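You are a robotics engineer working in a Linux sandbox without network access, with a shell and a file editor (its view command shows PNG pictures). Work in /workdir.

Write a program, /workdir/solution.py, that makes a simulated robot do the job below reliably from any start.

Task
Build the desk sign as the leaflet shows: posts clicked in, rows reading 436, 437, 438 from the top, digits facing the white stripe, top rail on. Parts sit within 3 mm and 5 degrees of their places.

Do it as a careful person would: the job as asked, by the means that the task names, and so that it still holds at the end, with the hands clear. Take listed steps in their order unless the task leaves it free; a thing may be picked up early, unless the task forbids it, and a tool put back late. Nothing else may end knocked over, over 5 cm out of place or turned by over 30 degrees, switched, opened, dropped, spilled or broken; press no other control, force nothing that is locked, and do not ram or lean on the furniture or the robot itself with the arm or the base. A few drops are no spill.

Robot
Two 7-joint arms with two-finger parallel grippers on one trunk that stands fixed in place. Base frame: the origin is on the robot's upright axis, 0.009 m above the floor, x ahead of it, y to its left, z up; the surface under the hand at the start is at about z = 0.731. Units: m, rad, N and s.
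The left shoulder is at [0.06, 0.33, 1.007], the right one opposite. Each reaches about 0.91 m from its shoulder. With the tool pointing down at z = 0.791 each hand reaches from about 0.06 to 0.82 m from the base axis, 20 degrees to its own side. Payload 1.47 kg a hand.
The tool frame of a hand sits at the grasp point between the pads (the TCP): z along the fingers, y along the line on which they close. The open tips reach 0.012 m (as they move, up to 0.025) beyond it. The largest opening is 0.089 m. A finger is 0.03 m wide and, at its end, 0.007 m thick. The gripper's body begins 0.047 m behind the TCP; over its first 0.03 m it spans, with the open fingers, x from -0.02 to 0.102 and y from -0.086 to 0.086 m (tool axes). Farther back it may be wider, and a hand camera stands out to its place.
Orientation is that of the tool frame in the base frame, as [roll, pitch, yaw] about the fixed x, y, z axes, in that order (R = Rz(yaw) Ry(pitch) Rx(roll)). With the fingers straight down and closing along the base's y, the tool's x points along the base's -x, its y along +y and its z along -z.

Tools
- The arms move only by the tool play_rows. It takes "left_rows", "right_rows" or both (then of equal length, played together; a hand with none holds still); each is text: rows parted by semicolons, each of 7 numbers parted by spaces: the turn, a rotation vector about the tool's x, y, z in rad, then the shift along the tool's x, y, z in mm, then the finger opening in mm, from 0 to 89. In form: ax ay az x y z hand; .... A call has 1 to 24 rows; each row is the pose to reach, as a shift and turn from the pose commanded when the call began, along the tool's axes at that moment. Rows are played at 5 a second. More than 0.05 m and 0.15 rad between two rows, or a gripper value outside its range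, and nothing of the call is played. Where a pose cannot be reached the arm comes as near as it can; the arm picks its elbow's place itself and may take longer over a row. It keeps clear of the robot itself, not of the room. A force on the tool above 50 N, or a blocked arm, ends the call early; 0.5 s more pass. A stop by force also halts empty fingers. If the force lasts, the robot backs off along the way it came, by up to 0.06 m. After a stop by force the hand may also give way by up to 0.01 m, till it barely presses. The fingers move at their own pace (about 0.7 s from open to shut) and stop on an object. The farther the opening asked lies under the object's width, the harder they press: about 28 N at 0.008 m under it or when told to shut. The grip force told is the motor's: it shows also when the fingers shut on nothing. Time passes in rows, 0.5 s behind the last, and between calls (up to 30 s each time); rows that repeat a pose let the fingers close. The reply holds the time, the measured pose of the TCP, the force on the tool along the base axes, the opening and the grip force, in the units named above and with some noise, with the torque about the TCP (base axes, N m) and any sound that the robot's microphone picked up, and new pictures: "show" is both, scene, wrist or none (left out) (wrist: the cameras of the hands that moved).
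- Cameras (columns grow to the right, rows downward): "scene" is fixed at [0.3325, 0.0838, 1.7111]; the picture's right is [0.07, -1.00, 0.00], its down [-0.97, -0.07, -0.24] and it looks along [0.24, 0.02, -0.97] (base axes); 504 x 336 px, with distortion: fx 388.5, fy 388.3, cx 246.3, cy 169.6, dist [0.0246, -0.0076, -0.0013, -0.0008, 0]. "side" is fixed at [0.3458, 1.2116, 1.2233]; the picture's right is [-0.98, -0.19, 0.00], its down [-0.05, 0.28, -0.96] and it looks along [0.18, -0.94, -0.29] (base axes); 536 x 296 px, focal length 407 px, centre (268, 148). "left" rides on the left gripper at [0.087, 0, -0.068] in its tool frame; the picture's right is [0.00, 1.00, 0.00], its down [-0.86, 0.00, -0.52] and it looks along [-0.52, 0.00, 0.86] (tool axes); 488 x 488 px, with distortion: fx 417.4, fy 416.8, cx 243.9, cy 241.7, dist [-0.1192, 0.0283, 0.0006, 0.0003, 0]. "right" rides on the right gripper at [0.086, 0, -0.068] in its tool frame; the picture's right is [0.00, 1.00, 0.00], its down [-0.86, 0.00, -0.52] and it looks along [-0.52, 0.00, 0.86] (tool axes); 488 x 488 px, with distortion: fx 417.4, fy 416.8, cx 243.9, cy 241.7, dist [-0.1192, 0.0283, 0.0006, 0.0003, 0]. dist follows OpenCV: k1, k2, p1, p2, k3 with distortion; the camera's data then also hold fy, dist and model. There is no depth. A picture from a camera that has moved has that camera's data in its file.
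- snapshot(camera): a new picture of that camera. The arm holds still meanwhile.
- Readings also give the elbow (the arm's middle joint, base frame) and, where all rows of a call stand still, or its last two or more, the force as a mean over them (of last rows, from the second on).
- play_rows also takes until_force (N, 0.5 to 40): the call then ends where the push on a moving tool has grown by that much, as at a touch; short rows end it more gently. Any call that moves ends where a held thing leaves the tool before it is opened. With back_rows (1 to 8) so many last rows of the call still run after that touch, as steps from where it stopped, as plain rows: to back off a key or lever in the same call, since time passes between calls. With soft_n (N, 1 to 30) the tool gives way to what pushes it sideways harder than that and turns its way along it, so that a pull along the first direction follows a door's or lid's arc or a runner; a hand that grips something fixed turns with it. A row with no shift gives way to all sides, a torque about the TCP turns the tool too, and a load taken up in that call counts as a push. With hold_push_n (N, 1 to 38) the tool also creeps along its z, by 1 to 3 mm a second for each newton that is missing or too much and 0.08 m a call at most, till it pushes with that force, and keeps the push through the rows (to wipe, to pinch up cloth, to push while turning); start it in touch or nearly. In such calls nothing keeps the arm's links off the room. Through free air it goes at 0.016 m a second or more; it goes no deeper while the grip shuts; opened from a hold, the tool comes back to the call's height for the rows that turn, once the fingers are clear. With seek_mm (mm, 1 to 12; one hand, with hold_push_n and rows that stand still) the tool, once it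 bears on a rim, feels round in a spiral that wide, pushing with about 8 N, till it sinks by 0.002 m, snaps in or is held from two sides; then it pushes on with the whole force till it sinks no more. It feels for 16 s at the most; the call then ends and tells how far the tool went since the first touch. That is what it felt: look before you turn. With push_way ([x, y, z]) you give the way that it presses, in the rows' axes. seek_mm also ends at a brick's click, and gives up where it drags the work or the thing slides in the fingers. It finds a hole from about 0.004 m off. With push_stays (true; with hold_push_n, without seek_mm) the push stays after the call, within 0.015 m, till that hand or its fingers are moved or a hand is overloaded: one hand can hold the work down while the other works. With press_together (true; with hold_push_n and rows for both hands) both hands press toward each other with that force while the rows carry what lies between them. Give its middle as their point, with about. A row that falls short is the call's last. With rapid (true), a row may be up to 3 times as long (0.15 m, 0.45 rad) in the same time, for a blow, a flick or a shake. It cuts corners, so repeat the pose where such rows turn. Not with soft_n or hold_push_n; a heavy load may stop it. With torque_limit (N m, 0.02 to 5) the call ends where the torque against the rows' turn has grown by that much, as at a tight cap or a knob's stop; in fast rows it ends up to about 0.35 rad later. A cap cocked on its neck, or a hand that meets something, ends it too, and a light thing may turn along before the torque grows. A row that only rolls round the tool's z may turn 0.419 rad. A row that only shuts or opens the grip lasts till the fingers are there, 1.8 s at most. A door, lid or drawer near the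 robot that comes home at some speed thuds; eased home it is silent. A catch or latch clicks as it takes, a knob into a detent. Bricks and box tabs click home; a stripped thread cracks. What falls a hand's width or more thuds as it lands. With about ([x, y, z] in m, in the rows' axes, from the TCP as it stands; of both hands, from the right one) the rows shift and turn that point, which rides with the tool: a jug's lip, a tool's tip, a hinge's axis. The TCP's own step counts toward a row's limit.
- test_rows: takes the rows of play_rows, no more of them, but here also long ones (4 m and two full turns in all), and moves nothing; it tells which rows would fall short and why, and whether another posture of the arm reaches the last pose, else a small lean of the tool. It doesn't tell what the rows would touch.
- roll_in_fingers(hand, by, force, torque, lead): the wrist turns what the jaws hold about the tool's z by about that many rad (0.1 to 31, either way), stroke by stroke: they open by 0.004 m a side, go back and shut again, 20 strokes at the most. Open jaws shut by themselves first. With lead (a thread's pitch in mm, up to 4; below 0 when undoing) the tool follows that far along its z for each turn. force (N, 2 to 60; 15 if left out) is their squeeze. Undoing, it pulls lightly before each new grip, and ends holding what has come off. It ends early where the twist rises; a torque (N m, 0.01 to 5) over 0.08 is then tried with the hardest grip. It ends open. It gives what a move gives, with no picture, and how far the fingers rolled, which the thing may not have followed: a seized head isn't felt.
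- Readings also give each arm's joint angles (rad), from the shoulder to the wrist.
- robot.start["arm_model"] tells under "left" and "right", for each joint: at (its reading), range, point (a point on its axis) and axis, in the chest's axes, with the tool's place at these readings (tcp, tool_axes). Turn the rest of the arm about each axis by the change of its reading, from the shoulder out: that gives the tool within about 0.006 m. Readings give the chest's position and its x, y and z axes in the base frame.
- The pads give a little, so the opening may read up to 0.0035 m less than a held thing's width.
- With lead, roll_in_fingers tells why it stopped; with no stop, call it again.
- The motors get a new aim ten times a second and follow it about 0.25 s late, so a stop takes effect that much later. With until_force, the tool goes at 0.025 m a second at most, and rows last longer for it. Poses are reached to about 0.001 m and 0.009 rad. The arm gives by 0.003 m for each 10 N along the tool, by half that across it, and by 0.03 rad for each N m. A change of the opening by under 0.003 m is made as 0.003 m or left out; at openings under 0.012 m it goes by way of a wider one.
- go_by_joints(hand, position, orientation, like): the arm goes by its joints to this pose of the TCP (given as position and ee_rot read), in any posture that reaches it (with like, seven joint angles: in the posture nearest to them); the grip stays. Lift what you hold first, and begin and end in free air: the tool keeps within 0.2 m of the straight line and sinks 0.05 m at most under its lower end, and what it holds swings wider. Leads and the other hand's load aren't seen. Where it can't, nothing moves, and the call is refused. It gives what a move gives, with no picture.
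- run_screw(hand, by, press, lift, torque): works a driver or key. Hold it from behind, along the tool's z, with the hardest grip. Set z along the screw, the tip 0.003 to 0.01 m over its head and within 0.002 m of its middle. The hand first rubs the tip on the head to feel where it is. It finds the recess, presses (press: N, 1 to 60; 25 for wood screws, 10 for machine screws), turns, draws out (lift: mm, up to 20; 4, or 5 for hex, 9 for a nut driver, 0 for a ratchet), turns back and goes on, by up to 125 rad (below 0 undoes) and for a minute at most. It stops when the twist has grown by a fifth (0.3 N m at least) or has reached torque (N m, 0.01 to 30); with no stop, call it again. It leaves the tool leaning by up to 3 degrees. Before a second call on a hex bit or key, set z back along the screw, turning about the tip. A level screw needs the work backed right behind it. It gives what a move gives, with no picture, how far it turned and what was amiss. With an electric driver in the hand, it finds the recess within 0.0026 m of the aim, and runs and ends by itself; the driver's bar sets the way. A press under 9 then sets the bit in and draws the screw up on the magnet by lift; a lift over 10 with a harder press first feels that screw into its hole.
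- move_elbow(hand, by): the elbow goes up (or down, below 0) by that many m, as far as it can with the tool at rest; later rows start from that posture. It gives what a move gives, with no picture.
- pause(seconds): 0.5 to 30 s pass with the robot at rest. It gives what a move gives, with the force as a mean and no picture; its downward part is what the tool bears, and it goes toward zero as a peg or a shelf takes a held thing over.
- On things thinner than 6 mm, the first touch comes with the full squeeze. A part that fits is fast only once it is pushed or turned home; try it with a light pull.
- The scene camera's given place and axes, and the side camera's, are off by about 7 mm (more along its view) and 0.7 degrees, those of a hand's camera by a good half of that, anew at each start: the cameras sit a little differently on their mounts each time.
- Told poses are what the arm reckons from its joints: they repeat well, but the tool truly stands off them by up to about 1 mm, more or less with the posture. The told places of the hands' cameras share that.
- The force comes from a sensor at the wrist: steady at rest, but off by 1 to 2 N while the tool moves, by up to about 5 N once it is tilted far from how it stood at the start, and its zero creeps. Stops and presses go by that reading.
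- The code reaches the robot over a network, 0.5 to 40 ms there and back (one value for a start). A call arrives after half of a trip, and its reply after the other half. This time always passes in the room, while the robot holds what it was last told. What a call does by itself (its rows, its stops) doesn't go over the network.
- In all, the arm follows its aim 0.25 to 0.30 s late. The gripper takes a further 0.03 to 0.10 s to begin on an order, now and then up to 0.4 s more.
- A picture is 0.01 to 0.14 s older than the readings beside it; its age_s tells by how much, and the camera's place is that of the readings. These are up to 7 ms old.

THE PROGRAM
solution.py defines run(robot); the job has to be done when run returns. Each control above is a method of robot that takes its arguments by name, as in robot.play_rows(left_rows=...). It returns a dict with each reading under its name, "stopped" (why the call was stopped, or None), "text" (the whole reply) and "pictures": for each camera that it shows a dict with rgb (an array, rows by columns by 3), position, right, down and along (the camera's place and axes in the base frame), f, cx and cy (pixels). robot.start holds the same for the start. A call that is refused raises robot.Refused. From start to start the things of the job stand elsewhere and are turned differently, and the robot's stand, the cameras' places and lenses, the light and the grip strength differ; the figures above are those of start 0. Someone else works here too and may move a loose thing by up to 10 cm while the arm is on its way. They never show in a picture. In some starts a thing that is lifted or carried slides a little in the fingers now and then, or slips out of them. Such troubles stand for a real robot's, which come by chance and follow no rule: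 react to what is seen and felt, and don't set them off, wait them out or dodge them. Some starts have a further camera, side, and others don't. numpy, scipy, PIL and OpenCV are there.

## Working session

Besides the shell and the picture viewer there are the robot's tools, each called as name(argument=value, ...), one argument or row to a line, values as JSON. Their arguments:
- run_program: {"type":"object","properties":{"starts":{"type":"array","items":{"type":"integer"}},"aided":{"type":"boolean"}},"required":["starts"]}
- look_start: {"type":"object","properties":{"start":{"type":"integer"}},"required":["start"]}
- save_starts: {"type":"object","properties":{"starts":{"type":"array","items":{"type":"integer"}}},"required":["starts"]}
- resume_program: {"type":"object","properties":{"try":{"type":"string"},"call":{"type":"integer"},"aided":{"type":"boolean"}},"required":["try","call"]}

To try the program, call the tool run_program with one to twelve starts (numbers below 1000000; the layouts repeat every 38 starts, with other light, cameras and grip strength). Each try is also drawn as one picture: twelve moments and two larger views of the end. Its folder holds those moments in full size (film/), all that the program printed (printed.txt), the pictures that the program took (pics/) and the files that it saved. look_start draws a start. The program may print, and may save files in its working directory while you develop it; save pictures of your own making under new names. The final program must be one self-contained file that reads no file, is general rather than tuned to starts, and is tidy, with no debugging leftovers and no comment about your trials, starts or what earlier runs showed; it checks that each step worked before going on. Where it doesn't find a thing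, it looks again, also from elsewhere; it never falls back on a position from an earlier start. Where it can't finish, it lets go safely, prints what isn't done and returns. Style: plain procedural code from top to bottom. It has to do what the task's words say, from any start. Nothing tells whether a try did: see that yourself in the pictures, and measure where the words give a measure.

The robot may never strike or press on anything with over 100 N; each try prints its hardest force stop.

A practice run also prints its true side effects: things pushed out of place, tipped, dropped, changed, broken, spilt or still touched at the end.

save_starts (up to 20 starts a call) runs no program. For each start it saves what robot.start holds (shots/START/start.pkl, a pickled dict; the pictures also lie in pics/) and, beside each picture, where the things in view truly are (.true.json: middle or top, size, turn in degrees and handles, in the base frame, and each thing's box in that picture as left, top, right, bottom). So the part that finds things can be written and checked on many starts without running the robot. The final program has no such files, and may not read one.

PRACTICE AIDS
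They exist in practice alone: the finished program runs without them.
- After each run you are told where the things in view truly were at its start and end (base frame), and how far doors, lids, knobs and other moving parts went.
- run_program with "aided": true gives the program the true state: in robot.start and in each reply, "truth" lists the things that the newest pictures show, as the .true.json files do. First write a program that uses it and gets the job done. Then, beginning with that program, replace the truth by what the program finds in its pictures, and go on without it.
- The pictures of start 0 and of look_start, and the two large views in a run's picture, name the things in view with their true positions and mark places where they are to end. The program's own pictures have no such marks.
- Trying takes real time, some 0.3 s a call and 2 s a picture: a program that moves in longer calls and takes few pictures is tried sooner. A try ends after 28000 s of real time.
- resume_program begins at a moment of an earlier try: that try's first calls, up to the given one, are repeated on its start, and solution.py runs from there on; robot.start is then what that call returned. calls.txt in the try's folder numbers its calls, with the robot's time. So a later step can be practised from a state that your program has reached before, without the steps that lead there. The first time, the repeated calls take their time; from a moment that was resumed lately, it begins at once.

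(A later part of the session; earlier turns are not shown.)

```bash
cd /workdir && cat src/j_look.py
```

```text
# ---------------------------------------------------------------- keeping track of the board and the parts

def add_part(kind, pose=None, digit=None):
    part = SimpleNamespace(number=next(now.counter), kind=kind, shape=now.shapes[kind], pose=pose, digit=digit, place=None,
                           seated=False, strayed=pose is None, known=pose is not None, last=None, troubles=0)
    now.parts.append(part)
    return part


def parts_of(kind):
    return [part for part in now.parts if part.kind == kind]


def stock_board(pose, scale):
    """Sets the board up with a post in each holder and a tile in each slot, till the pictures tell otherwise."""
    now.board, now.scale, now.table, now.parts = pose, scale, pose[2, 3] + TABLE * MM * scale, []
    build_shapes()
    for x, y in HOLDERS:
        add_part("post", on_board(x, y, HOLDER_TOP))
    for x, y in SLOTS:
        add_part("tile", on_board(x, y, MAT + TILE[2] / 2))


def shift_board(pose):
    """Gives the board a new pose; the parts on it go along."""
    shift, now.board = pose @ np.linalg.inv(now.board), pose
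    for part in now.parts:
        if part.pose is not None and part is not now.held and part.kind != "leaflet":
            part.pose = shift @ part.pose


def board_point(x, y, z):
    return on_board(x, y, z)[:3, 3]


def sight_board():
    """Views of the free hands, from high up, in which the foot was spotted. The scene camera tells where to look first."""
    for hand in HANDS:
        park(hand)
    match, pose, _ = spot_foot(photo("scene"))
    targets = [pose[:3, 3]] * bool(match > 0.5) + [np.array([0.6, y, now.table]) for y in (0.05, 0.25, -0.15)]
    views = []
    for target, hand in itertools.product(targets, free_hands()):
        view = vantage(hand, target, 20 * SIDE[hand], 25, 0.46)
        park(hand)
        view.spot = spot_foot(view)
        views += [view] * bool(view.spot[0] > 0.6)
        if {view.name for view in views} == set(free_hands()):
            return views
    raise Trouble("the foot of the sign is not to be seen")


def calibrate(views, start):
    result = fit(views, start=start, calibrate=True)
    if result.board_share < 0.5:
        raise Trouble("the board does not fit the pictures")
    now.mount = result.mounts
    stock_board(result.board, result.scale)
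    for hand in HANDS:
        note_colours(hand, views)


def read_racks(views):
    """Reads the digits of the tiles in the racks; a slot that shows none is taken for empty."""
    for tile in parts_of("tile"):
        digit, match, _ = max((read_face(tile, tile.pose, view) for view in views), key=lambda reading: reading[1])
        tile.digit = digit if match > 0.7 else None
    now.parts = [part for part in now.parts if part.kind != "tile" or part.digit]


def survey():
    """Measures the board, the kit's scale and the cameras' mounts, reads the tiles and finds the leaflet."""
    far = sight_board()
    stock_board(*guess_board(far))
    calibrate(far, 4)
    find_leaflet(add_part("leaflet"), far)
    near, racks = [], []
    for hand in HANDS:
        side = SIDE[hand]
        for point, bearing, slope, distance in (((-10, 60 * side, 0), 120, 15, 0.27), ((-20, 0, 0), -60, 30, 0.24), ((-20, 30 * side, 0), 35, 50, 0.25)):
            near.append(vantage(hand, board_point(*point), bearing * side, slope, distance))
            near[-1].spot = spot_foot(near[-1])
        racks.append(vantage(hand, board_point(-85, 200 * side, 0), 0, 52, 0.25))
        racks.append(vantage(hand, board_point(-90, 130 * side, MAT), 60 * side, 25, 0.4))
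        park(hand)
    spotted = far + [view for view in near if view.spot[0] > 0.6]
    for view in spotted:
        view.pose = view.told @ now.mount[view.name]
    stock_board(*guess_board(spotted))
    calibrate(spotted, 4)
    for view in racks:
        view.pose = view.told @ now.mount[view.name]
    calibrate(spotted + racks, 3)
    read_racks(racks)
    find_leaflet(add_part("leaflet"), far + racks[1::2])
    build_grips()
    return far + racks[1::2]


def check_board(views, result):
    """Takes the board's pose from a fit; if its outline was not found, the board has been moved and is sought anew."""
    if result.board_share > 0.45 or result.seen[:, 0].sum() < 80:
        shift_board(result.board)
        return
    views = sight_board()
    pose = guess_board(views)[0]
    pose[2, 3] = now.board[2, 3]
    shift_board(pose)
    for start in (4, 2):
        shift_board(fit(views, start=start).board)
    raise Trouble("the board has been moved")


def look(target, bearing, slope, distance, must_see=None):
    """A view of the target by the nearer free hand, or else by the other; the bearing counts toward that hand's side."""
    hands = sorted(free_hands(), key=lambda hand: -SIDE[hand] * target[1])
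    for hand in hands:
        try:
            if OTHER[hand] in hands:
                park(OTHER[hand])
            return vantage(hand, target, bearing * SIDE[hand], slope, distance, must_see)
        except Trouble:
            if hand == hands[-1]:
                raise


def look_closely(part, pose):
    """Two near views of where a part may be."""
    target, points = apply(pose, part.shape.middle), apply(pose, part.shape.core)
    distance = 0.2 if part.kind == "tile" else 0.24
    views = [look(target, bearing, 35, distance, points) for bearing in (-10, 75)]
    check_board(views, fit(views, start=3))
    return views


def front_views(part):
    views = [look(board_point(0, part.place[1], 60), bearing, 55, 0.25) for bearing in (40, -10)]
    check_board(views, fit(views, start=3))
    return views


def confirm(part, pose):
    """Looks closely at a likely pose and keeps what is found there, if it is the part."""
    views = look_closely(part, pose)
    jitter = about_own_axes(3, 4, part.shape.middle)
    seeds = jitter(np.repeat(pose @ part.shape.alike, 500, 0), now.random.normal(size=(500 * len(part.shape.alike), 6)))
    merit, share, pose = search(part, views, seeds)[0]
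    if share < 0.55 or merit < 15:
        return False
    part.pose, part.known = pose, False
    if part.kind == "tile" and orient(part, views) not in (None, part.digit):
        add_part("tile", part.pose)
        part.pose = None
    return part.pose is not None


def seen_in_place(part, views):
    """Whether the views show the part in its sockets, grooves or pegs; if so, its pose is set."""
    part.pose = None
    if part.kind == "tile":
        poses = raised(place(part), np.arange(0, entry(part) - 0.01, 0.002))
        readings = [(*read_face(part, pose, view), pose) for pose in poses for view in views]
        digit, match, _, pose = max(readings, key=lambda reading: reading[1])
        found = digit == part.digit and match > 0.7
    else:
        sizes = (0.4, 0.4, 2), (2, 2, 1)
        seeds = about_own_axes(*sizes)(raised(place(part), entry(part) / 4)[None], now.random.normal(size=(600, 6)))
        part.pose = climb(part.shape, seeds, [clues(view, part) for view in views], about_own_axes(*sizes), 30, 1)[0][0]
        result = fit(views, [(part, place(part), spread((1, 1, 4), 3))], 2)
        pose, offset = result.poses[0], difference(result.poses[0], place(part))
        found = result.shares[0] > 0.5 and length(offset[:2]) < 0.002 and offset[2] < entry(part)
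    part.pose = pose if found else None
    return found


def find(part, views=()):
    """Looks for a part: in the views at hand, in its place and where it was last, then all over the work."""
    if part.last is not None and length((part.last - place(part)[:3, 3])[:2]) < 0.03 and seen_in_place(part, front_views(part)):
        return
    below = None if part.last is None else np.append(part.last[:2], board_point(0, 0, MAT)[2])
    tours = [[(below, 0, 25, 0.36), (below, 85, 20, 0.36)]] * (below is not None)
    tours += [[(board_point(-80, y, MAT), bearing, 25, 0.4) for y in (170, -170) for bearing in (0, 70)],
              [(board_point(60, y, MAT), bearing, 12, 0.38) for y in (130, -130) for bearing in (30, 100)],
              [(board_point(x, y, MAT), 40, 30, 0.42) for x, y in ((-50, 330), (-190, 120), (-190, -120), (-50, -330))]]
    for tour in [None] * bool(views) + tours:
        if tour:
            views = [look(*sight) for sight in tour]
            check_board(views, fit(views, start=3))
        likely = [pose for merit, share, pose in search(part, views) if merit > 0]
        if any(confirm(part, pose) for pose in likely[:1] + [pose for pose in likely if length((pose - likely[0])[:3, 3]) > 0.03][:1]):
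            return
    part.troubles += 4
    raise Trouble("it is not to be seen")


def fit_in_hand(part, pose, pad, views):
    """Fits a held part from a pose; it may shift along the pads and turn on them, and little else."""
    axes, part.pose = pad[:3, :3].T, pose
    to_pad = np.block([[axes, axes @ np.cross(np.eye(3), pad[:3, 3] - pose[:3, 3]).T], [np.zeros((3, 3)), axes]])
    return fit(views, [(part, pose, to_pad.T @ spread((2, 0.7, 2), (0.7, 2, 0.7)) @ to_pad)], 2)


def measure(part, views):
    """Finds how the held part sits in the fingers, where it may have slid, and how the board stands to it."""
    pad, expected = tool(part.hand) @ frame((tip_depth(part.width) - 0.008) * Z), part.pose
    slide = lambda poses, twists: pad @ nudged(np.eye(4), twists * [0.0025, 0.0004, 0.0025, 0.006, 0.04, 0.006]) @ np.linalg.inv(pad) @ poses
    twists = now.random.normal(size=(12000, 6)) * [6 if part.kind == "rail" else 3, 0, 5, 0, 4, 0] * now.random.random((12000, 1)) ** 0.3
    evidence, results = [clues(view, part) for view in views], [fit_in_hand(part, expected, pad, views)]
    for variant in expected @ part.shape.alike[:None if part.strayed and part.kind == "post" else 1]:
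        likely = distinct(part.shape, climb(part.shape, slide(variant, twists), evidence, slide, 60, 1)[0], 3)
        results += [fit_in_hand(part, pose, pad, views) for pose in likely]
    best = max(results, key=lambda result: result.gains[0]).poses[0]
    lengthwise = frame(np.outer((-5, -2.5, 2.5, 5), MM * (Y if part.kind == "rail" else Z)))
    results += [fit_in_hand(part, pose, pad, views) for pose in best @ lengthwise]
    result = max(results, key=lambda result: result.gains[0] + 2 * (result is results[0]))
    part.pose = expected
    check_board(views, result)
    if result.shares[0] < 0.4:
        raise Trouble("it can't be made out in the fingers")
    part.pose = result.poses[0]
    if part.kind == "tile" and not part.known:
        orient(part, views)
    part.in_hand = np.linalg.inv(tool(part.hand)) @ part.pose
```

```bash
cd /workdir && cat src/k_work.py src/l_main.py src/z_dev.py
```

```text
# ---------------------------------------------------------------- the work

def close_in(hand, part, grasp, width):
    """From the stand-off to the grasp, feeling its way, and shuts the fingers on the part."""
    goal = part.pose @ grasp
    move(hand, goal @ frame(-0.015 * Z), 0.005, until_force=6)
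    if not slide_to(hand, goal, goal[:3, 2], 4):
        short = (goal[:3, 3] - tool(hand)[:3, 3]) @ goal[:3, 2]
        move(hand, tool(hand) @ frame(-(0.03 if short > 0.003 else 0.003) * Z), 0.01)
        if short > 0.003:
            lose(part, "the fingers met something on the way to it")
    grip(hand, 0)
    if not -0.0045 < opening(hand) - width < 0.003:
        grip(hand, max(width, opening(hand)) + PLAY)
        move(hand, tool(hand) @ frame(-STANDOFF * Z), 0.01, until_force=10)
        lose(part, "the fingers did not close on it")
    in_hand = np.linalg.inv(tool(hand)) @ part.pose
    in_hand[1, 3] = np.linalg.inv(grasp)[1, 3]
    part.hand, part.in_hand, part.width, part.gripped, now.held = hand, in_hand, width, opening(hand), part


def slide_to(hand, goal, direction, limit):
    """Lines up with the goal, then goes to it along the direction in short rows; tells whether it met nothing."""
    ahead = (goal[:3, 3] - tool(hand)[:3, 3]) @ direction
    return follow(hand, line(frame(-ahead * direction) @ goal, goal, int(abs(ahead) / 0.002) + 1), until_force=limit)


def let_go(hand, width):
    grip(hand, width + PLAY)
    move(hand, tool(hand) @ frame(-STANDOFF * Z), 0.005, until_force=10)


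def pick(part):
    """Takes a part where it lies, after a last look from just above it, and lifts it."""
    options = rank_grasps(part, picking_costs(part))
    if not options:
        lose(part, "no hand can get at it")
    _, hand, grasp, width = options[0]
    park(OTHER[hand])
    now.gap[hand] = width + PLAY
    travel(hand, part.pose @ grasp @ frame(-STANDOFF * Z))
    result = fit([photo(hand)], [(part, part.pose, spread((2, 2, 0.5), (1, 1, 1.5)))], 3)
    if result.shares[0] < 0.45 or length(difference(result.poses[0], part.pose)[:3]) > 0.005:
        lose(part, "it is not where it was")
    part.pose = result.poses[0]
    close_in(hand, part, grasp, width)
    if not move(hand, raised(tool(hand), 0.025), 0.005):
        raise Trouble("it does not lift")


def read_in_hand(tile):
    """Shows the front of a held tile to the other hand's camera."""
    watcher = OTHER[tile.hand]
    poses, costs = in_the_air(tile)
    costs += 8 * (poses[:, :3, 0] @ unit(np.array([-0.4, SIDE[watcher], 0.4])))
    park(watcher)
    travel(tile.hand, poses[costs.argmin()] @ np.linalg.inv(tile.in_hand))
    front = -tile.pose[:3, 0]
    bearing, slope = np.degrees([np.arctan2(front[1], -front[0]), np.arccos(front[2])])
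    measure(tile, [vantage(watcher, tile.pose[:3, 3], bearing, min(slope, 65), 0.2), photo(tile.hand)])
    if not tile.known:
        tile.in_hand = tile.in_hand @ turn(Z, 180)
        raise Trouble("its digit can't be read")


def hand_over(part):
    """Passes the held part to the other hand, in the air over the mat."""
    giver, taker, grips, held_by = part.hand, OTHER[part.hand], now.grips[part.kind], part.width
    fits = finger_gaps(grips.poses, grips.widths, placed(np.linalg.inv(part.in_hand), finger_room(held_by))) > 0.003
    poses, costs = in_the_air(part)
    meetings = []
    for total, _, grasp, width in rank_grasps(part, {taker: np.where(fits, 0, np.inf)})[:12]:
        together = total + costs + air_costs(part, taker, poses @ grasp, width)
        meetings += [(together[k], poses[k], grasp, width) for k in np.argsort(together)[:1] if together[k] < np.inf]
    if not meetings:
        raise Trouble("the other hand can't take it over")
    _, pose, grasp, width = min(meetings, key=lambda meeting: meeting[0])
    park(taker)
    travel(giver, pose @ np.linalg.inv(part.in_hand))
    now.gap[taker] = width + PLAY
    travel(taker, part.pose @ grasp @ frame(-STANDOFF * Z))
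    before = part.pose
    measure(part, [photo(taker), photo(giver)])
    if length(difference(part.pose, before) * [1, 1, 1, 0.04, 0.04, 0.04]) > 0.007:
        raise Trouble("it sits otherwise in the fingers than was planned")
    close_in(taker, part, grasp, width)
    let_go(giver, held_by)
    park(giver)


def best_release(part, reluctance=0.5):
    """The pose in which the held part is best let go, or None if its hand can't bring it there as it is held."""
    poses, costs = releases(part)[0], placing_costs(part, np.linalg.inv(part.in_hand)[None], [part.width])[part.hand][:, 0]
    return poses[np.argmin(costs + reluctance * length(difference(poses, part.pose)[:, 3:]))] if costs.min() < 20 else None


def insert(part):
    """Lines the held part up over its place under both hands' cameras, lets it in and lets go."""
    hand, watcher = part.hand, OTHER[part.hand]
    over = lambda release, gap: raised(release, place(part)[2, 3] + entry(part) + gap - release[2, 3])
    park(watcher)
    travel(hand, over(best_release(part), 0.028) @ np.linalg.inv(part.in_hand))
    mouth = board_point(*part.place[:2], {"post": 25, "tile": POST_SHOULDER - 15, "rail": part.place[2] - 15}[part.kind])
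    bearing = SIDE[watcher] * (15 + 40 * abs(tool(hand)[:3, 1] @ now.board[:3, 1]))
    view = vantage(watcher, mouth, bearing, 60, 0.24, apply(part.pose, part.shape.edges[::6, 0]), part.pose[2, 3] - best_release(part)[2, 3])
    offset, misses = np.zeros(3), 0
    for _ in range(10):
        measure(part, [view or photo(watcher), photo(hand)])
        view, release = None, best_release(part, 5)
        error = None if release is None else difference(part.pose, over(release, 0.004))
        if release is None or length(error[3:]) > 0.5:
            raise Trouble("it sits otherwise in the fingers than was planned")
        if length(error[:3]) > 0.002 or length(error[3:]) > 0.015:
            if not move(hand, over(release, 0.004) @ np.linalg.inv(part.in_hand), 0.004, until_force=5):
                move(hand, raised(tool(hand), 0.01), 0.005)
            continue
        tip = apply(part.pose, part.shape.middle) + (part.pose[:3, 2] * (POST_LOW - 57.5) * MM if part.kind == "post" else 0)
        shift = np.append((release[:3, 3] - tip)[:2], release[2, 3] - part.pose[2, 3] - 0.002 * (part.kind != "tile"))
        slide_to(hand, frame(shift + offset) @ tool(hand), -Z, 6)
        depth = place(part)[2, 3] + entry(part) - part.pose[2, 3]
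        if depth > {"post": 0.008, "tile": 0.017, "rail": 0.003}[part.kind]:
            now.held = None
            let_go(hand, part.width)
            return [photo(watcher), photo(hand)]
        move(hand, raised(tool(hand), depth + 0.005), 0.004)
        misses += 1
        offset = spin(2.4 * misses * Z) @ X * 0.0006 * np.sqrt(misses - 1)
    raise Trouble("it does not go in")


def press(part, limit):
    """Pushes a part from above with shut finger tips till it clicks or takes the limit's force; tells how high it was left."""
    top = {"post": POST_TOP, "tile": TILE[2] / 2, "rail": RAIL[2] / 2}[part.kind] * MM * now.scale * Z
    start, end = apply(part.pose, top), apply(place(part), top)
    yaws, leans = np.array(list(itertools.product(range(0, 360, 30), (0, 8, 16, 22)))).T
    stances = frame(rotation=now.board[:3, :3]) @ turn(Z, yaws) @ turn(Y, 180 - leans) @ frame(-tip_depth(0) * Z)
    costs = rate(frame(start + 0.003 * Z) @ stances, 0.0, scene_boxes(part))
    for hand in HANDS:
        costs[hand] += leans / 15 + 0.3 * length(difference(stances, tool(hand))[:, 3:]) + 2 * length(tool(hand)[:2, 3] - start[:2])
    hand = min(HANDS, key=lambda hand: costs[hand].min())
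    if costs[hand].min() == np.inf:
        raise Trouble("no hand can press it")
    stance = stances[costs[hand].argmin()]
    poses, other = np.array([frame(end) @ stance, frame(start + 0.06 * Z) @ stance]), arm_boxes(OTHER[hand])
    if min(*clearance(placed(poses, hand_boxes(0)), other), *clearance(link_boxes(hand, postures(hand, poses)[0]), other)) < 0.03:
        park(OTHER[hand])
    now.gap[hand] = 0
    travel(hand, frame(start + 0.02 * Z) @ stance)
    grip(hand, 0)
    unloaded, pushed = force(hand), np.zeros(3)
    slide_to(hand, frame(end - 0.003 * Z + (start - end) * [1, 1, 0]) @ stance, -Z, 3)
    for _ in range(18):
        load = force(hand) - unloaded
        if now.clicked or load[2] > limit:
            break
        step = (((frame(end) @ stance)[:3, 3] - tool(hand)[:3, 3]) * 0.7 + load * 0.25 * MM).clip(-0.0015, 0.0015) * [1, 1, 0] - 0.003 * Z
        pushed += step
        if not play(hand, frame(step @ tool(hand)[:3, :3])[None]):
            pushed[:] = 0
            break
    back = np.vstack([np.outer((0.25, 0.5, 0.75, 1), -pushed), np.outer((0.02, 0.04, 0.06), Z) - pushed])
    height = tool(hand)[2, 3] - (frame(end) @ stance)[2, 3]
    play(hand, frame(back @ tool(hand)[:3, :3]))
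    return height


def height_over_place(part):
    return part.pose[2, 3] - place(part)[2, 3]


def stands_in_place(part):
    """Whether the part is known to be in its socket, in its grooves or on its pegs, home or not."""
    offset = difference(part.pose, place(part))
    return length(offset[:2]) < 0.002 and -0.003 < offset[2] < entry(part) and length(offset[3:]) < 0.15


def bring(part):
    """Takes a part from wherever it is to its place and lets go of it; returns views of it there."""
    if now.held is None:
        pick(part)
    if part.kind == "tile" and not part.known:
        read_in_hand(part)
    for _ in range(3):
        if best_release(part) is not None:
            now.clicked = False
            return insert(part)
        hand_over(part)
    raise Trouble("no grasp suits its place")


def settle(part):
    """Gets a part that stands in its place all the way home, and checks that."""
    if part.kind == "tile" and height_over_place(part) < 0.0025:
        return
    if part.kind == "tile" or not now.clicked:
        now.clicked = False
        felt = press(part, {"post": (38, 43), "tile": (8, 12), "rail": (15, 38)}[part.kind][part.pressed > 0])
        part.pressed += 1
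        last = part.pose
        if not seen_in_place(part, [photo(name) for name in HANDS]) and not seen_in_place(part, front_views(part)):
            part.pose = last
            lose(part, "it left its place under the push")
    if height_over_place(part) > 0.0025 or (part.kind == "post" and not now.clicked):
        raise Trouble("it has not gone home")


def stand_back():
    """Parks both hands, so that the next go starts afresh; tells whether that worked."""
    parked = True
    for hand in HANDS:
        try:
            park(hand)
        except Trouble as trouble:
            print("standing back: %s" % trouble)
            parked = False
    return parked


def install(part, spot, name):
    """Gets one part to its place, whatever state it is in, and looks again after each trouble."""
    part.place, part.troubles, part.pressed, now.clicked = spot, 0, 0, False
    while part.troubles < 9:
        try:
            if now.held is None and part.pose is None:
                find(part)
            if now.held is not None or not stands_in_place(part):
                views = bring(part)
                last = part.pose
                if not seen_in_place(part, views) and not seen_in_place(part, front_views(part)):
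                    part.pose = last
                    lose(part, "it is not in its place after all")
            if spot[2] >= 0:                            # part of the sign, not just laid on the mat
                settle(part)
                part.pose, part.seated = place(part), True
            return
        except Trouble as trouble:
            print("%s: %s" % (name, trouble))
            part.troubles += 1
            stand_back()
    raise Trouble("%s is not in" % name)


def make_plan(rail):
    """The leaflet's steps: a part, its place on the board, and a name."""
    plan = [(parts_of("post")[k], (0, SOCKETS[k], 0), "post %d" % (k + 1)) for k in (1, 0, 2, 3)]
    unused = parts_of("tile")
    for row, digits in enumerate(ROWS):
        for column, digit in enumerate(digits):
            spot = (0, SOCKETS[column] - 25, (row + 0.5) * TILE[2])
            fitting = [tile for tile in unused if tile.digit == digit]
            tile = min(fitting, key=lambda tile: length(tile.pose[:3, 3] - board_point(*spot))) if fitting else add_part("tile", digit=digit)
            unused = [other for other in unused if other is not tile]
            plan.append((tile, spot, "the %s of %s" % (digit, digits)))
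    return plan + [(rail, (0, 0, POST_SHOULDER + RAIL[2] / 2), "the top rail")]


def rail_shut_in(plan):
    """Whether the sign, once it stands, would keep the hands from the rail."""
    rail, poses = plan[-1][0], [part.pose for part, _, _ in plan]
    for part, spot, _ in plan[:-1]:
        part.pose = on_board(*spot)
    rail.place = plan[-1][1]
    options = rank_grasps(rail, picking_costs(rail))
    for (part, _, _), pose in zip(plan, poses):
        part.pose = pose
    return not options or options[0][0] > HAND_OVER


def begin(robot):
    now.robot, now.readings, now.clicked = robot, robot.start, False
    now.board, now.table, now.parts, now.held = None, 0.731, [], None
    now.random, now.counter = np.random.default_rng(0), itertools.count()
    now.gap, now.mount = {hand: OPEN for hand in HANDS}, {hand: np.eye(4) for hand in HANDS}
    now.white, now.mat_light = {}, {}
    now.camera = {hand: np.linalg.inv(tool(hand)) @ camera_pose(robot.start["pictures"][hand]) for hand in HANDS}
    for hand in HANDS:
        go_home(hand)


def persist(name, action, *arguments):
    """Has a few goes at something that may not work out at once."""
    for _ in range(3):
        try:
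            return action(*arguments)
        except Trouble as trouble:
            print("%s: %s" % (name, trouble))
    raise Trouble("%s did not work out" % name)


def put_down(part):
    """Lays the held part on the mat, where that is freest."""
    spots = apply(now.board, np.array(list(itertools.product((-130, -100, -70), range(-90, 91, 30), [MAT]))) * MM * now.scale)
    points = apply(part.pose, part.shape.hull[:, 0])
    poses = frame(spots - np.append(points[:, :2].mean(0), points[:, 2].min()) + 0.02 * Z) @ tool(part.hand)
    gaps = clearance(placed(poses, carried_boxes(part.hand)), scene_boxes(part))
    travel(part.hand, poses[np.argmax(gaps + 0.05 * postures(part.hand, poses)[1].clip(-1, 0.2))])
    slide_to(part.hand, raised(tool(part.hand), -0.025), -Z, 3)
    now.held = None
    let_go(part.hand, part.width)


def withdraw():
    """Lets go of what is still held and takes both hands clear of the work."""
    steps = [("putting a part down", put_down, now.held)] * (now.held is not None)
    for step in steps + [("taking the %s hand clear" % hand, park, hand) for hand in HANDS]:
        try:
            persist(*step)
        except Trouble as trouble:
            print("%s." % trouble)


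def run(robot):
    begin(robot)
    plan = []
    try:
        views = persist("finding the work", survey)
        rail = add_part("rail")
        plan = make_plan(rail)
        persist("finding the rail", find, rail, views)
        if rail_shut_in(plan):
            install(rail, (-100, 0, MAT + RAIL[2] / 2), "the rail, out of the way")
        for step in plan:
            install(*step)
        print("The sign is built.")
    except Trouble as trouble:
        print("Giving up: %s." % trouble)
        print("Not done: %s." % (", ".join(name for part, _, name in plan if not part.seated) or "the whole sign"))
    withdraw()cat: src/z_dev.py: No such file or directory
```

```bash
cd /workdir && cat z_dev.py dev.py lg.sh build.sh; ls runs | tail -14; ls runs/017_start2 | head -80
```

```text
# ---------------------------------------------------------------- development only
import pickle, time, os, traceback, copy
np.set_printoptions(precision=1, suppress=True, linewidth=220)
DEV = SimpleNamespace(log=open("log.txt", "w"), n=0, truth={}, calls=0, depth=0)
def say(*a):
    print("%6.1f c%d" % (now.readings["t"], DEV.calls), " " * DEV.depth, *a, file=DEV.log, flush=True)
def ov(pose):
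    """board-frame position (mm) and rotation vector (deg)"""
    d = difference(np.linalg.inv(now.board) @ pose, np.eye(4))
    return np.r_[d[:3] * 1000, np.degrees(d[3:])]
def dump(tag, **extra):
    DEV.n += 1
    state = {k: v for k, v in vars(now).items() if k not in ("robot", "counter", "grips", "readings")}
    state["readings"] = {k: v for k, v in now.readings.items() if k != "pictures"}
    def pack(v):
        d = dict(vars(v)); d["image"] = v.png; d.pop("png"); return d
    if "views" in extra: extra["views"] = [pack(v) for v in extra["views"]]
    pickle.dump(dict(state=state, truth=DEV.truth, start={k: v for k, v in now.robot.start.items() if k != "pictures"}, **extra), open("d%03d_%s.pkl" % (DEV.n, tag), "wb"))
    return "d%03d" % DEV.n
def truth_of(part):
    if part.pose is None: return ""
    word = part.kind if part.kind != "tile" else dict(zip("2345678", "two three four five six seven eight".split())).get(part.digit, "tile") + " tile"
    c = apply(part.pose, part.shape.middle)
    T = [t for t in DEV.truth.values() if word in t["name"]]
    if not T: return ""
    t = min(T, key=lambda t: length(t["centre"] - c))
    return "est-true %s tilt %s" % ((c - t["centre"]) * 1000, t["tilt"])
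_note = note
def note(reply):
    DEV.calls += 1; DEV.fresh = False
    extra = [l[:110] for l in reply["text"].split("\n") if not l.startswith(("left_", "right_", "chest", "t:", "stops so", "truth", "picture", "left joints", "right joints")) and l.strip()]
    now.readings = reply
    if extra: say("reply", extra, *[force(h) for h in HANDS])
    return _note(reply)
_photo = photo
def photo(name):
    robot = now.robot
    reply = robot.snapshot(camera=name); DEV.calls += 1
    if not getattr(DEV, "fresh", False): DEV.truth = {}
    DEV.fresh = True
    DEV.truth.update({(t["name"], tuple(t["centre"])): t for t in reply.get("truth") or []})
    now.robot = SimpleNamespace(start=robot.start, snapshot=lambda camera: reply)
    view = _photo(name); now.robot = robot
    view.png = cv2.imencode(".png", reply["pictures"][name]["rgb"])[1].tobytes()
    return view
def traced(name, before=None, after=None):
    inner = globals()[name]
    def outer(*a, **k):
        t0 = time.process_time(); pre = before(*a, **k) if before else ""
        if pre is not None: say(">" + name, pre)
        DEV.depth += 1
        try: r = inner(*a, **k)
        except Trouble as e:
            say("!" + name, e); raise
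        finally: DEV.depth -= 1
        if after: say("<" + name, after(r, *a, **k), "cpu %.1f" % (time.process_time() - t0))
        return r
    globals()[name] = outer
_fit = fit
def fit(*a, **k):
    DEV.fits = getattr(DEV, "fits", [])[-12:] + [_fit(*a, **k)]
    return DEV.fits[-1]
def _pre_measure(part, views):
    DEV.before = part.pose; DEV.fits = []; DEV.tag = dump("measure", views=views, part=now.parts.index(part))
def _post_measure(r, part, views):
    d = difference(np.linalg.inv(tool(part.hand)) @ part.pose, np.linalg.inv(tool(part.hand)) @ DEV.before)
    return "%s moved %s at %s fits %s %s" % (DEV.tag, np.r_[d[:3] * 1000, np.degrees(d[3:])], ov(part.pose), [(round(f.gains[0]), round(float(f.shares[0]), 2), round(float(f.board_share), 2)) for f in DEV.fits], truth_of(part))
traced("measure", _pre_measure, _post_measure)
traced("install", lambda part, spot, name: "==== " + name, lambda r, part, spot, name: truth_of(part))
traced("survey", None, lambda r: "%s board %s scale %.3f mounts %s digits %s leaflet %s" % (dump("survey", views=r), now.board[:3, 3] * 1000, now.scale, [difference(now.mount[h], np.eye(4)) * 1000 for h in HANDS], [t.digit for t in parts_of("tile")], [l.pose is not None and ov(l.pose) for l in parts_of("leaflet")]))
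traced("calibrate", lambda views, start: None, lambda r, views, start: (100 * DEV.fits[-1].found[:, 0] / DEV.fits[-1].seen[:, 0]).round())
traced("rank_grasps", lambda *a: None, lambda r, part, taking: [(round(float(c), 1), h, (g[:3, 3] * 1000).round(), g[:3, 2].round(2).tolist(), g[:3, 0].round(2).tolist()) for c, h, g, w in r[:1]])
traced("close_in", lambda hand, part, grasp, width: "%s look %s %s %s" % (hand, DEV.fits[-1].shares * 100, ov(part.pose), truth_of(part)), lambda r, hand, part, g, width: "width %.1f of %.1f" % (part.gripped * 1000, width * 1000))
traced("slide_to", lambda *a: None, lambda r, hand, goal, d, l: "%s left %s F %s" % (r, difference(goal, tool(hand)) * 1000, force(hand)))
traced("search", lambda part, views, seeds=None: dump("search", views=views, part=now.parts.index(part), seeds=seeds), lambda r, *a: [(round(m), round(float(s), 2), ov(p).round()) for m, s, p in r[:3]])
traced("seen_in_place", lambda part, views: dump("seen", views=views, part=now.parts.index(part)) and None, lambda r, part, views: "d%03d %s %s %s %s" % (DEV.n, r, part.pose is not None and ov(part.pose), part.kind != "tile" and DEV.fits[-1].shares * 100, truth_of(part)))
traced("find", lambda part, *a: part.kind, lambda r, part, *a: "%s known %s %s" % (ov(part.pose), part.known, truth_of(part)))
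traced("press", lambda part, limit: "", lambda r, *a: "clicked %s felt %.1f" % (now.clicked, r * 1000))
for _n in ("hand_over", "read_in_hand", "sight_board"): traced(_n, lambda *a: "")
_play = play
def play(hand, steps, gap=None, **k):
    r = _play(hand, steps, gap, **k)
    if len(steps) == 1 and gap is None and not k: say("step", hand, ov(tool(hand))[:3], force(hand))
    return r
_run = run
def run(robot):
    try: _run(robot)
    except Exception:
        traceback.print_exc(); traceback.print_exc(file=DEV.log); dump("crash")
    say("end"); print("t", now.readings["t"], "calls", DEV.calls)
_route = route
def route(hand, goal, posture):
    r = _route(hand, goal, posture)
    if r is None: say("no route", hand, goal[:3,3]*1000, dump("route", hand=hand, goal=goal, posture=posture))
    return r
traced("bring", lambda part: None)
traced("settle", lambda part: None)
import glob,pickle,time,sys
for f in sorted(glob.glob('/workdir/src/[a-y]_*.py')): exec(compile(open(f).read(),f,'exec'))
np.set_printoptions(precision=2,suppress=True,linewidth=200)
def load_survey(d):
    D=pickle.load(open(d+'/shots.pkl','rb'))
    now.robot=SimpleNamespace(start=D['start']); now.readings=D['start']; now.held=None; now.parts=[]; now.white={}; now.mat_light={}
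    now.random, now.counter = np.random.default_rng(0), itertools.count(); now.gap={h:OPEN for h in HANDS}
    now.mount={h:np.eye(4) for h in HANDS}; now.camera=D['camera']; now.table=0.731
    V=[]
    for s in D['shots']:
        v=SimpleNamespace(**s); v.image=cv2.GaussianBlur(v.rgb.astype(np.float32),(0,0),0.6); V.append(v)
    return D,V
def load(path):
    D=pickle.load(open(glob.glob(path+'*.pkl')[0],'rb')); vars(now).update(D['state']); now.robot=SimpleNamespace(start=D['start']); now.counter=itertools.count(100)
    V=[]
    for s in D.get('views',[]):
        v=SimpleNamespace(**s); v.rgb=cv2.imdecode(np.frombuffer(v.image,np.uint8),1); v.image=cv2.GaussianBlur(v.rgb.astype(np.float32),(0,0),0.6); V.append(v)
    return D,V,(now.parts[D['part']] if 'part' in D else None)
def ov(pose):
    d = difference(np.linalg.inv(now.board) @ pose, np.eye(4))
    return np.r_[d[:3] * 1000, np.degrees(d[3:])]
def overlay(view,bodies,zoom=2,crop=None,occl=True):
    im=cv2.resize((255*(view.image.clip(0,255)/255.)**0.7).astype(np.uint8)[...,::-1],None,fx=zoom,fy=zoom,interpolation=cv2.INTER_CUBIC)
    if bodies: solids=joined([placed(p,s.boxes) for s,p in bodies])
    for shape,pose in bodies:
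        pts,px,n,t,u=outline(view,shape.edges,pose)
        if occl: u&=~(hidden(view.pose[:3,3],pts,solids,-0.0003)|hidden(view.pose[:3,3],pts,view.arms,0.001))
        if not u.any(): continue
        off,st=find_edges(view,px[u],n[u],t[u],0.8)
        for p,o,s_ in zip(px[u],off,st):
            cv2.circle(im,tuple(np.round(((p+0.5)*zoom-0.5)*16).astype(int)),int(16*max(0.8,zoom/3)),(0,255,0) if abs(o)<1.3 and s_>0.4 else (0,0,255),-1,cv2.LINE_AA,4)
    if crop is not None: im=im[crop[1]*zoom:crop[3]*zoom,crop[0]*zoom:crop[2]*zoom]
    return im[::-1,::-1].copy() if view.name in HANDS else im
def sheet(ims,n,name='v/a.png'):
    h=max(i.shape[0] for i in ims); w=max(i.shape[1] for i in ims)
    ims=[cv2.copyMakeBorder(i,0,h-i.shape[0],0,w-i.shape[1],0) for i in ims]
    while len(ims)%n: ims.append(ims[0]*0)
    cv2.imwrite('/workdir/'+name,np.vstack([np.hstack(ims[i:i+n]) for i in range(0,len(ims),n)]))
def all_bodies(): return [(now.shapes['board'],now.board)]+[(p.shape,p.pose) for p in now.parts if p.pose is not None]
def prep(d):
    D,V=load_survey(d)
    tag=lambda *t:[v for v in V if v.tag in t]
    far,near,racks=tag('first'),tag('cal1','cal2','cal3'),[V[3],V[2],V[9],V[8]]
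    for v in far+near: v.spot=spot_foot(v)
    stock_board(*guess_board(far)); calibrate(far,4); print('far',difference(now.board,D['board'])*1000,now.scale/D['scale'])
    find_leaflet(add_part("leaflet"), far); print(ov(now.parts[-1].pose))
    spotted=far+near
    for v in spotted: v.pose=v.told@now.mount[v.name]
    stock_board(*guess_board(spotted)); calibrate(spotted,4)
    for v in racks: v.pose=v.told@now.mount[v.name]
    calibrate(spotted+racks,3); print('all',difference(now.board,D['board'])*1000,now.scale/D['scale'])
    print([[(a,round(float(b),2)) for a,b,c in [max((read_face(t,t.pose,v) for v in racks),key=lambda r:r[1])]][0] for t in parts_of('tile')])
    read_racks(racks); find_leaflet(add_part("leaflet"), far+racks[1::2]); print(ov(now.parts[-1].pose)); build_grips()
    return D,far+racks[1::2]
#!/bin/sh
# lg.sh run from to
sed -n "/==== $2/,/==== ${3:-zzz}/p" /workdir/runs/$1/log.txt | grep -v "  step" | grep -v "changed by as much as was asked; the" | sed 's/array//g' | cut -c1-${4:-230}
#!/bin/sh
cd /workdir
if [ "$1" = final ]; then cat src/[a-y]_*.py > solution.py; else cat src/[a-y]_*.py z_dev.py $1 > solution.py; fi
python -m pyflakes solution.py 2>/dev/null | grep -v redefinition; python -c "import ast;ast.parse(open('solution.py').read())"; wc -l solution.py
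016_start38
016_start8
017_start0
017_start1
017_start10
017_start11
017_start13
017_start2
017_start3
017_start4
017_start5
017_start6
017_start7
017_start9
calls.txt
d001_survey.pkl
d002_search.pkl
d003_search.pkl
d004_measure.pkl
d005_measure.pkl
d006_seen.pkl
d007_seen.pkl
d008_measure.pkl
d009_measure.pkl
d010_seen.pkl
d011_seen.pkl
d012_measure.pkl
d013_measure.pkl
d014_seen.pkl
d015_seen.pkl
d016_measure.pkl
d017_measure.pkl
d018_seen.pkl
d019_seen.pkl
d020_seen.pkl
d021_seen.pkl
d022_measure.pkl
d023_measure.pkl
d024_measure.pkl
d025_measure.pkl
d026_measure.pkl
d027_measure.pkl
d028_measure.pkl
d029_measure.pkl
d030_measure.pkl
d031_measure.pkl
d032_measure.pkl
d033_measure.pkl
d034_measure.pkl
d035_measure.pkl
d036_measure.pkl
d037_measure.pkl
d038_measure.pkl
d039_measure.pkl
d040_measure.pkl
d041_measure.pkl
d042_measure.pkl
d043_measure.pkl
d044_measure.pkl
d045_measure.pkl
d046_measure.pkl
d047_measure.pkl
d048_measure.pkl
d049_measure.pkl
d050_measure.pkl
d051_measure.pkl
d052_measure.pkl
d053_measure.pkl
d054_measure.pkl
d055_measure.pkl
d056_measure.pkl
d057_measure.pkl
d058_measure.pkl
d059_measure.pkl
d060_measure.pkl
d061_measure.pkl
d062_measure.pkl
d063_measure.pkl
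d064_measure.pkl
d065_measure.pkl
d066_measure.pkl
d067_measure.pkl
d068_measure.pkl
d069_measure.pkl
d070_measure.pkl
d071_measure.pkl
d072_measure.pkl
d073_measure.pkl
d074_measure.pkl
d075_measure.pkl
d076_measure.pkl
d077_measure.pkl
d078_measure.pkl
d079_measure.pkl
```

```bash
cd /workdir && ./lg.sh 017_start2 "post 3" "the 4 of 438" 200 | head -120
```

```text
 275.7 c115  >install ==== post 3
 275.7 c115    <rank_grasps [(3.3, 'left', ([-11.,   0., 128.]), [0.71, 0.0, -0.71], [-0.71, 0.0, -0.71])] cpu 0.4
 305.2 c122    >close_in left look [89.8] [  19.2 -175.5   -8.1   -0.     0.5    0.9] est-true [-0.3  0.5 -1.5] tilt 0
 310.1 c124     <slide_to True left [-0.3 -0.7  0.1  3.1  4.   0.2] F [ 0.  -0.2 -0.1] cpu 0.0
 311.0 c125    <close_in width 14.8 of 14.9 cpu 0.0
 331.0 c133    <measure d012 moved [-1.5 -0.2 -0.6  0.1 -0.6 -0.2] at [ -0.5 -27.1  45.3  -0.1  -0.4   0.1] fits [(106, 0.85, 0.91), (107, 0.86, 0.91), (85, 0.74, 0.91), (95, 0.8, 0.91), (104, 0.84, 0
 334.4 c136    <measure d013 moved [ 0.3  0.1  0.3 -0.  -0.  -0. ] at [  0.3 -26.   18.3   0.1   0.1   0.1] fits [(115, 0.89, 0.91), (114, 0.89, 0.91), (94, 0.8, 0.91), (96, 0.8, 0.91), (115, 0.89, 0.
 338.5 c137    <slide_to True left [-0.4  0.7 -3.6  0.   0.   0. ] F [-1.5  0.4  3.8] cpu 0.0
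 343.0 c141   <seen_in_place d014 True [  0.3 -26.5   0.7   0.1  -0.1  -0. ] [87.4] est-true [ 0.3  0.3 -0.6] tilt 0 cpu 0.5
 343.0 c141    >press 
 367.8 c148     <slide_to False left [-0.5  0.3 -4.7 -0.3  1.4 -4.6] F [-0.5 -0.1  0.3] cpu 0.0
 376.5 c160     reply ['heard: snap'] [-5.6  7.7 34. ] [0.3 0.  0.5]
 378.5 c161    <press clicked True felt -4.4 cpu 0.4
 378.5 c163    <seen_in_place d015 True [  0.1 -27.2  -0.3  -0.   -0.    0.4] [86.5] est-true [ 0.3 -0.3 -0.6] tilt 0 cpu 0.5
 378.5 c163  <install est-true [ 0.1  0.3 -0.3] tilt 0 cpu 6.1
 378.5 c163  >install ==== post 4
 378.5 c163    <rank_grasps [(2.8, 'right', ([-10.,   0., 114.]), [0.5, 0.0, -0.87], [0.87, 0.0, 0.5])] cpu 0.5
 399.7 c169    >close_in right look [97.5] [  18.7 -239.7   -7.9    0.1    0.    -0.3] est-true [-0.4  0.5 -1.3] tilt 0
 404.5 c171     <slide_to True left [ 0.6 -0.   0.4 -0.6 -0.5 -0.5] F [ 0.3 -0.4  0.6] cpu 0.0
 405.4 c172    <close_in width 14.8 of 14.9 cpu 0.0
 418.7 c178    <measure d016 moved [ 0.4  0.3 -0.3  0.   0.1 -0.1] at [  1.2 -79.4  43.9  -0.   -0.3  -0. ] fits [(117, 0.92, 0.87), (117, 0.92, 0.86), (99, 0.82, 0.86), (118, 0.92, 0.86), (117, 0.92,
 422.2 c181    <measure d017 moved [ 0.   0.1 -0.7  0.  -0.  -0.2] at [  0.2 -79.7  19.4   0.2   0.1   0.3] fits [(117, 0.93, 0.87), (117, 0.93, 0.87), (98, 0.84, 0.88), (118, 0.94, 0.87), (117, 0.93,
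 426.5 c182    <slide_to True left [ 0.1 -0.4 -4.   1.3  4.2  1. ] F [-0.2 -1.   4.4] cpu 0.0
 431.0 c186   <seen_in_place d018 True [  0.3 -79.7   1.6  -0.   -0.1   0.2] [92.1] est-true [-0.   0.2  0.3] tilt 0 cpu 0.5
 431.0 c186    >press 
 444.8 c191     <slide_to False left [-0.   0.4 -4.1  0.9  1.4  2.5] F [-0.2 -0.1  0.1] cpu 0.0
 455.5 c205     reply ['stopped in row 1 (left hand): the arm was blocked; the commanded pose is now the measured one'] [-1.7  0.7  2.5] [-0.3 -0.1  0.1]
 457.6 c206    <press clicked False felt -3.3 cpu 0.5
 457.6 c208    <seen_in_place d019 True [  0.6 -80.5   0.2  -1.   -1.2  -0.1] [90.5] est-true [ 0.   0.4 -1.2] tilt 1 cpu 0.5
 457.6 c208    !settle it has not gone home
 467.6 c210    >press 
 480.5 c214     <slide_to True left [-0.5  0.1 -1.8 -0.9 -1.3  3. ] F [-0.5  0.3  2.5] cpu 0.0
 489.8 c226     reply ['stopped in row 1 (left hand): the arm was blocked; the commanded pose is now the measured one'] [-1.   1.2  2.4] [-0.2 -0.1  0.3]
 491.7 c227    <press clicked False felt -3.0 cpu 0.3
 491.7 c229    <seen_in_place d020 True [  0.3 -80.5  -1.    1.1   0.7  -0. ] [88.4] est-true [-0.1 -0.8 -2.3] tilt 1 cpu 0.4
 491.7 c229    !settle it has not gone home
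 501.5 c231    >press 
 514.5 c235     <slide_to False left [-0.6 -0.2 -5.1  4.   2.3  1. ] F [-0.7  0.1  0.8] cpu 0.0
 524.0 c248     reply ['heard: snap'] [-9.5 10.7 33.3] [ 0.  -0.2  0.3]
 526.1 c249    <press clicked True felt -3.6 cpu 0.3
 526.1 c251    <seen_in_place d021 True [ -0.2 -81.6  -1.4   1.    0.4   4.4] [87.2] est-true [ 0.3  0.2 -1.7] tilt 0 cpu 0.4
 526.1 c251  <install est-true [-0.3  3.  -0.3] tilt 0 cpu 8.5
 526.1 c251  >install ==== the 4 of 438
```

```bash
cd /workdir && sed -n "/==== post 4/,/==== the 4 of 438/p" runs/017_start2/log.txt | grep -A45 ">press" | grep -v "seen_in\|measure" | cut -c1-170; echo; sed -n "/==== post 2/,/==== post 4/p" runs/017_start2/log.txt | grep "step\|press\|reply" | cut -c1-170
```

```text
 431.0 c186    >press 
 444.8 c191      reply ['stopped in row 13 (left hand): the force on the tool changed by as much as was asked; the commanded pose now l'] [-0.2 -0.1  0.1] [-0.2 -0.2  0.1
 444.8 c191     <slide_to False left [-0.   0.4 -4.1  0.9  1.4  2.5] F [-0.2 -0.1  0.1] cpu 0.0
 445.6 c192     step left [ -3.7 -72.2 160.7] [-0.3  0.   2.8]
 446.3 c193     step left [ -3.3 -72.2 160.3] [-0.6  0.1  5. ]
 447.0 c194     step left [ -4.1 -72.2 159.6] [-0.8  0.2  7. ]
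 447.7 c195     step left [ -4.2 -72.  158.5] [-0.5  0.1  8.8]
 448.5 c196     step left [ -4.4 -71.5 158. ] [-0.7  0.  10.8]
 449.2 c197     step left [ -4.1 -71.9 157.6] [-0.7  0.2 13.2]
 449.9 c198     step left [ -4.  -71.8 156.8] [-1.   1.1 15.8]
 450.6 c199     step left [ -3.8 -71.6 156.5] [-1.4  1.4 18.3]
 451.4 c200     step left [ -3.9 -71.5 156.3] [-0.9  1.4 19.2]
 452.1 c201     step left [ -4.5 -71.3 156.1] [-0.4  1.9 22.1]
 452.8 c202     step left [ -4.  -71.3 156. ] [-0.8  2.2 25.1]
 453.6 c203     step left [ -3.7 -70.9 155.8] [-1.6  2.2 28.1]
 454.3 c204     step left [ -3.9 -70.7 155.6] [-1.2  2.4 30.6]
 455.5 c205     step left [ -3.5 -70.7 156.5] [-1.7  0.7  2.5]
 457.6 c206    <press clicked False felt -3.3 cpu 0.5
 457.6 c208    !settle it has not gone home
 467.6 c210    >press 
 480.5 c214     <slide_to True left [-0.5  0.1 -1.8 -0.9 -1.3  3. ] F [-0.5  0.3  2.5] cpu 0.0
 481.3 c215     step left [ -4.8 -70.8 158.3] [-0.8  0.5  5.3]
 482.0 c216     step left [ -3.8 -71.6 158. ] [-1.1  1.4  7. ]
 482.7 c217     step left [ -4.  -71.6 157.8] [-1.2  1.4  9.7]
 483.4 c218     step left [ -4.6 -71.4 157.4] [-0.9  1.2 12.3]
 484.2 c219     step left [ -3.6 -71.  157.4] [-2.   1.9 15.5]
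 484.9 c220     step left [ -3.6 -71.  157.3] [-1.3  2.2 17.7]
 485.6 c221     step left [ -4.6 -71.2 157.2] [-1.   1.7 19.8]
 486.4 c222     step left [ -3.9 -71.  156.8] [-2.   2.7 22.7]
 487.1 c223     step left [ -4.2 -70.8 156.6] [-1.2  2.2 24.4]
 487.8 c224     step left [ -4.  -70.8 156.5] [-1.9  3.3 27.3]
 488.6 c225     step left [ -3.9 -70.8 156.3] [-1.6  3.5 30.3]
 489.8 c226     step left [ -2.9 -69.6 156.8] [-1.   1.2  2.4]
 491.7 c227    <press clicked False felt -3.0 cpu 0.3
 491.7 c229    !settle it has not gone home
 501.5 c231    >press 
 514.5 c235      reply ['stopped in row 12 (left hand): the force on the tool changed by as much as was asked; the commanded pose now l'] [-0.7  0.1  0.8] [-0.4 -0.2  0. 
 514.5 c235     <slide_to False left [-0.6 -0.2 -5.1  4.   2.3  1. ] F [-0.7  0.1  0.8] cpu 0.0
 515.3 c236     step left [ -3.5 -73.5 161.8] [-0.7  0.4  2.7]
 516.0 c237     step left [ -3.7 -72.5 161.6] [-0.5  0.4  5.3]
 516.7 c238     step left [ -3.9 -72.5 160.7] [-0.5  0.7  6.8]
 517.5 c239     step left [ -4.5 -71.8 158.4] [-0.8  0.5  7.8]
 518.2 c240     step left [ -4.1 -71.7 158. ] [-0.9  0.3 10.5]
 518.9 c241     step left [ -3.7 -72.7 157.8] [-1.   0.6 13.2]
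 519.6 c242     step left [ -4.2 -72.1 157. ] [-0.6  0.5 15.3]
 520.4 c243     step left [ -3.9 -71.8 156.5] [-1.2  1.2 17.2]
 521.1 c244     step left [ -3.6 -71.6 156.2] [-1.   1.  19.1]
 521.8 c245     step left [ -3.8 -71.5 156. ] [-0.9  1.3 21.6]
 522.5 c246     step left [ -4.  -71.2 155.7] [-0.8  1.6 23.8]
 523.3 c247     step left [ -3.7 -71.1 155.8] [-1.5  2.7 26.7]
 524.0 c248     reply ['heard: snap'] [-9.5 10.7 33.3] [ 0.  -0.2  0.3]
 524.0 c248     step left [ -3.1 -64.1 156.2] [-9.5 10.7 33.3]
 526.1 c249    <press clicked True felt -3.6 cpu 0.3
 526.1 c251  <install est-true [-0.3  3.  -0.3] tilt 0 cpu 8.5
 526.1 c251  >install ==== the 4 of 438

 191.5 c65    >press 
 201.0 c68      reply ['stopped in row 13 (left hand): the force on the tool changed by as much as was asked; the commanded pose now l'] [-0.7 -0.1  0.6] [ 0.  -0.1  0.4]
 201.8 c69     step left [ -3.7  32.7 162.2] [-0.4 -0.4  3.3]
 202.5 c70     step left [ -2.7  32.6 162.1] [-0.5 -0.5  6.7]
 203.2 c71     step left [ -3.1  31.9 161.8] [-0.4 -0.1  9.8]
 203.9 c72     step left [ -2.9  32.4 161.8] [-0.7 -0.2 12.3]
 204.7 c73     step left [ -2.8  32.1 161.6] [-1.   0.  16.1]
 205.4 c74     step left [ -3.   33.5 161.7] [-0.8 -0.3 19.4]
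 206.1 c75     step left [ -2.9  33.  161.7] [-0.8  0.  22.9]
 206.9 c76     reply ['heard: snap'] [-2.1  0.3 25.5] [ 0.1 -0.1  0.4]
 206.9 c76     step left [ -3.7  33.1 160.6] [-2.1  0.3 25.5]
 208.8 c77    <press clicked True felt -0.0 cpu 0.2
 258.5 c101    >press 
 268.0 c104      reply ['stopped in row 13 (left hand): the force on the tool changed by as much as was asked; the commanded pose now l'] [-0.6 -0.4  0.7] [ 0.  -0.2  0.7
 268.7 c105     step left [ -3.8  85.6 162.1] [-0.1 -0.1  3.7]
 269.4 c106     step left [ -2.4  86.  162.1] [-0.6 -0.1  7.3]
 270.2 c107     step left [ -2.3  86.  162. ] [-0.4 -0.1  9.9]
 270.9 c108     step left [ -2.8  85.2 161.9] [-0.6 -0.1 13.8]
 271.6 c109     step left [ -2.5  85.7 161.8] [-0.5 -0.2 17.1]
 272.4 c110     step left [ -3.1  85.6 161.7] [-0.2 -0.1 19.8]
 273.1 c111     step left [ -2.5  86.7 161.4] [-0.3 -0.1 23.9]
 273.8 c112     reply ['heard: snap'] [-1.6  0.6 26.8] [0.2 0.  0.8]
 273.8 c112     step left [ -2.8  86.4 160.7] [-1.6  0.6 26.8]
 275.7 c113    <press clicked True felt 0.1 cpu 0.2
 314.4 c127    step left [  12.2 -154.1  164.8] [ 0.  -0.3 -1.2]
 343.0 c141    >press 
 367.8 c148      reply ['stopped in row 13 (left hand): the force on the tool changed by as much as was asked; the commanded pose now l'] [-0.5 -0.1  0.3] [-0.3  0.   0.3
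 368.5 c149     step left [ -4.8 -18.3 161.2] [-0.2 -0.1  3.2]
 369.2 c150     step left [ -3.9 -18.2 160.8] [-0.2  0.1  6.4]
 370.0 c151     step left [ -4.3 -18.8 160.3] [-0.3 -0.2  8.8]
 370.7 c152     step left [ -3.5 -19.7 159.4] [-0.6 -0.3 10.9]
 371.4 c153     step left [ -4.3 -18.9 158.1] [-0.3  0.2 12. ]
 372.2 c154     step left [ -3.8 -18.1 157.3] [-0.5  0.1 14.6]
 372.9 c155     step left [ -4.4 -18.  156.2] [-0.3  0.7 17.6]
 373.6 c156     step left [ -4.  -17.9 156. ] [-0.8  1.5 20.6]
 374.4 c157     step left [ -4.  -17.8 155.9] [-2.6  1.8 24.1]
 375.1 c158     step left [ -4.1 -17.7 155.8] [-1.5  1.5 26.1]
 375.8 c159     step left [ -4.1 -17.7 155.7] [-2.7  2.3 29.6]
 376.5 c160     reply ['heard: snap'] [-5.6  7.7 34. ] [0.3 0.  0.5]
 376.5 c160     step left [ -4.2 -16.3 155.4] [-5.6  7.7 34. ]
 378.5 c161    <press clicked True felt -4.4 cpu 0.4
```

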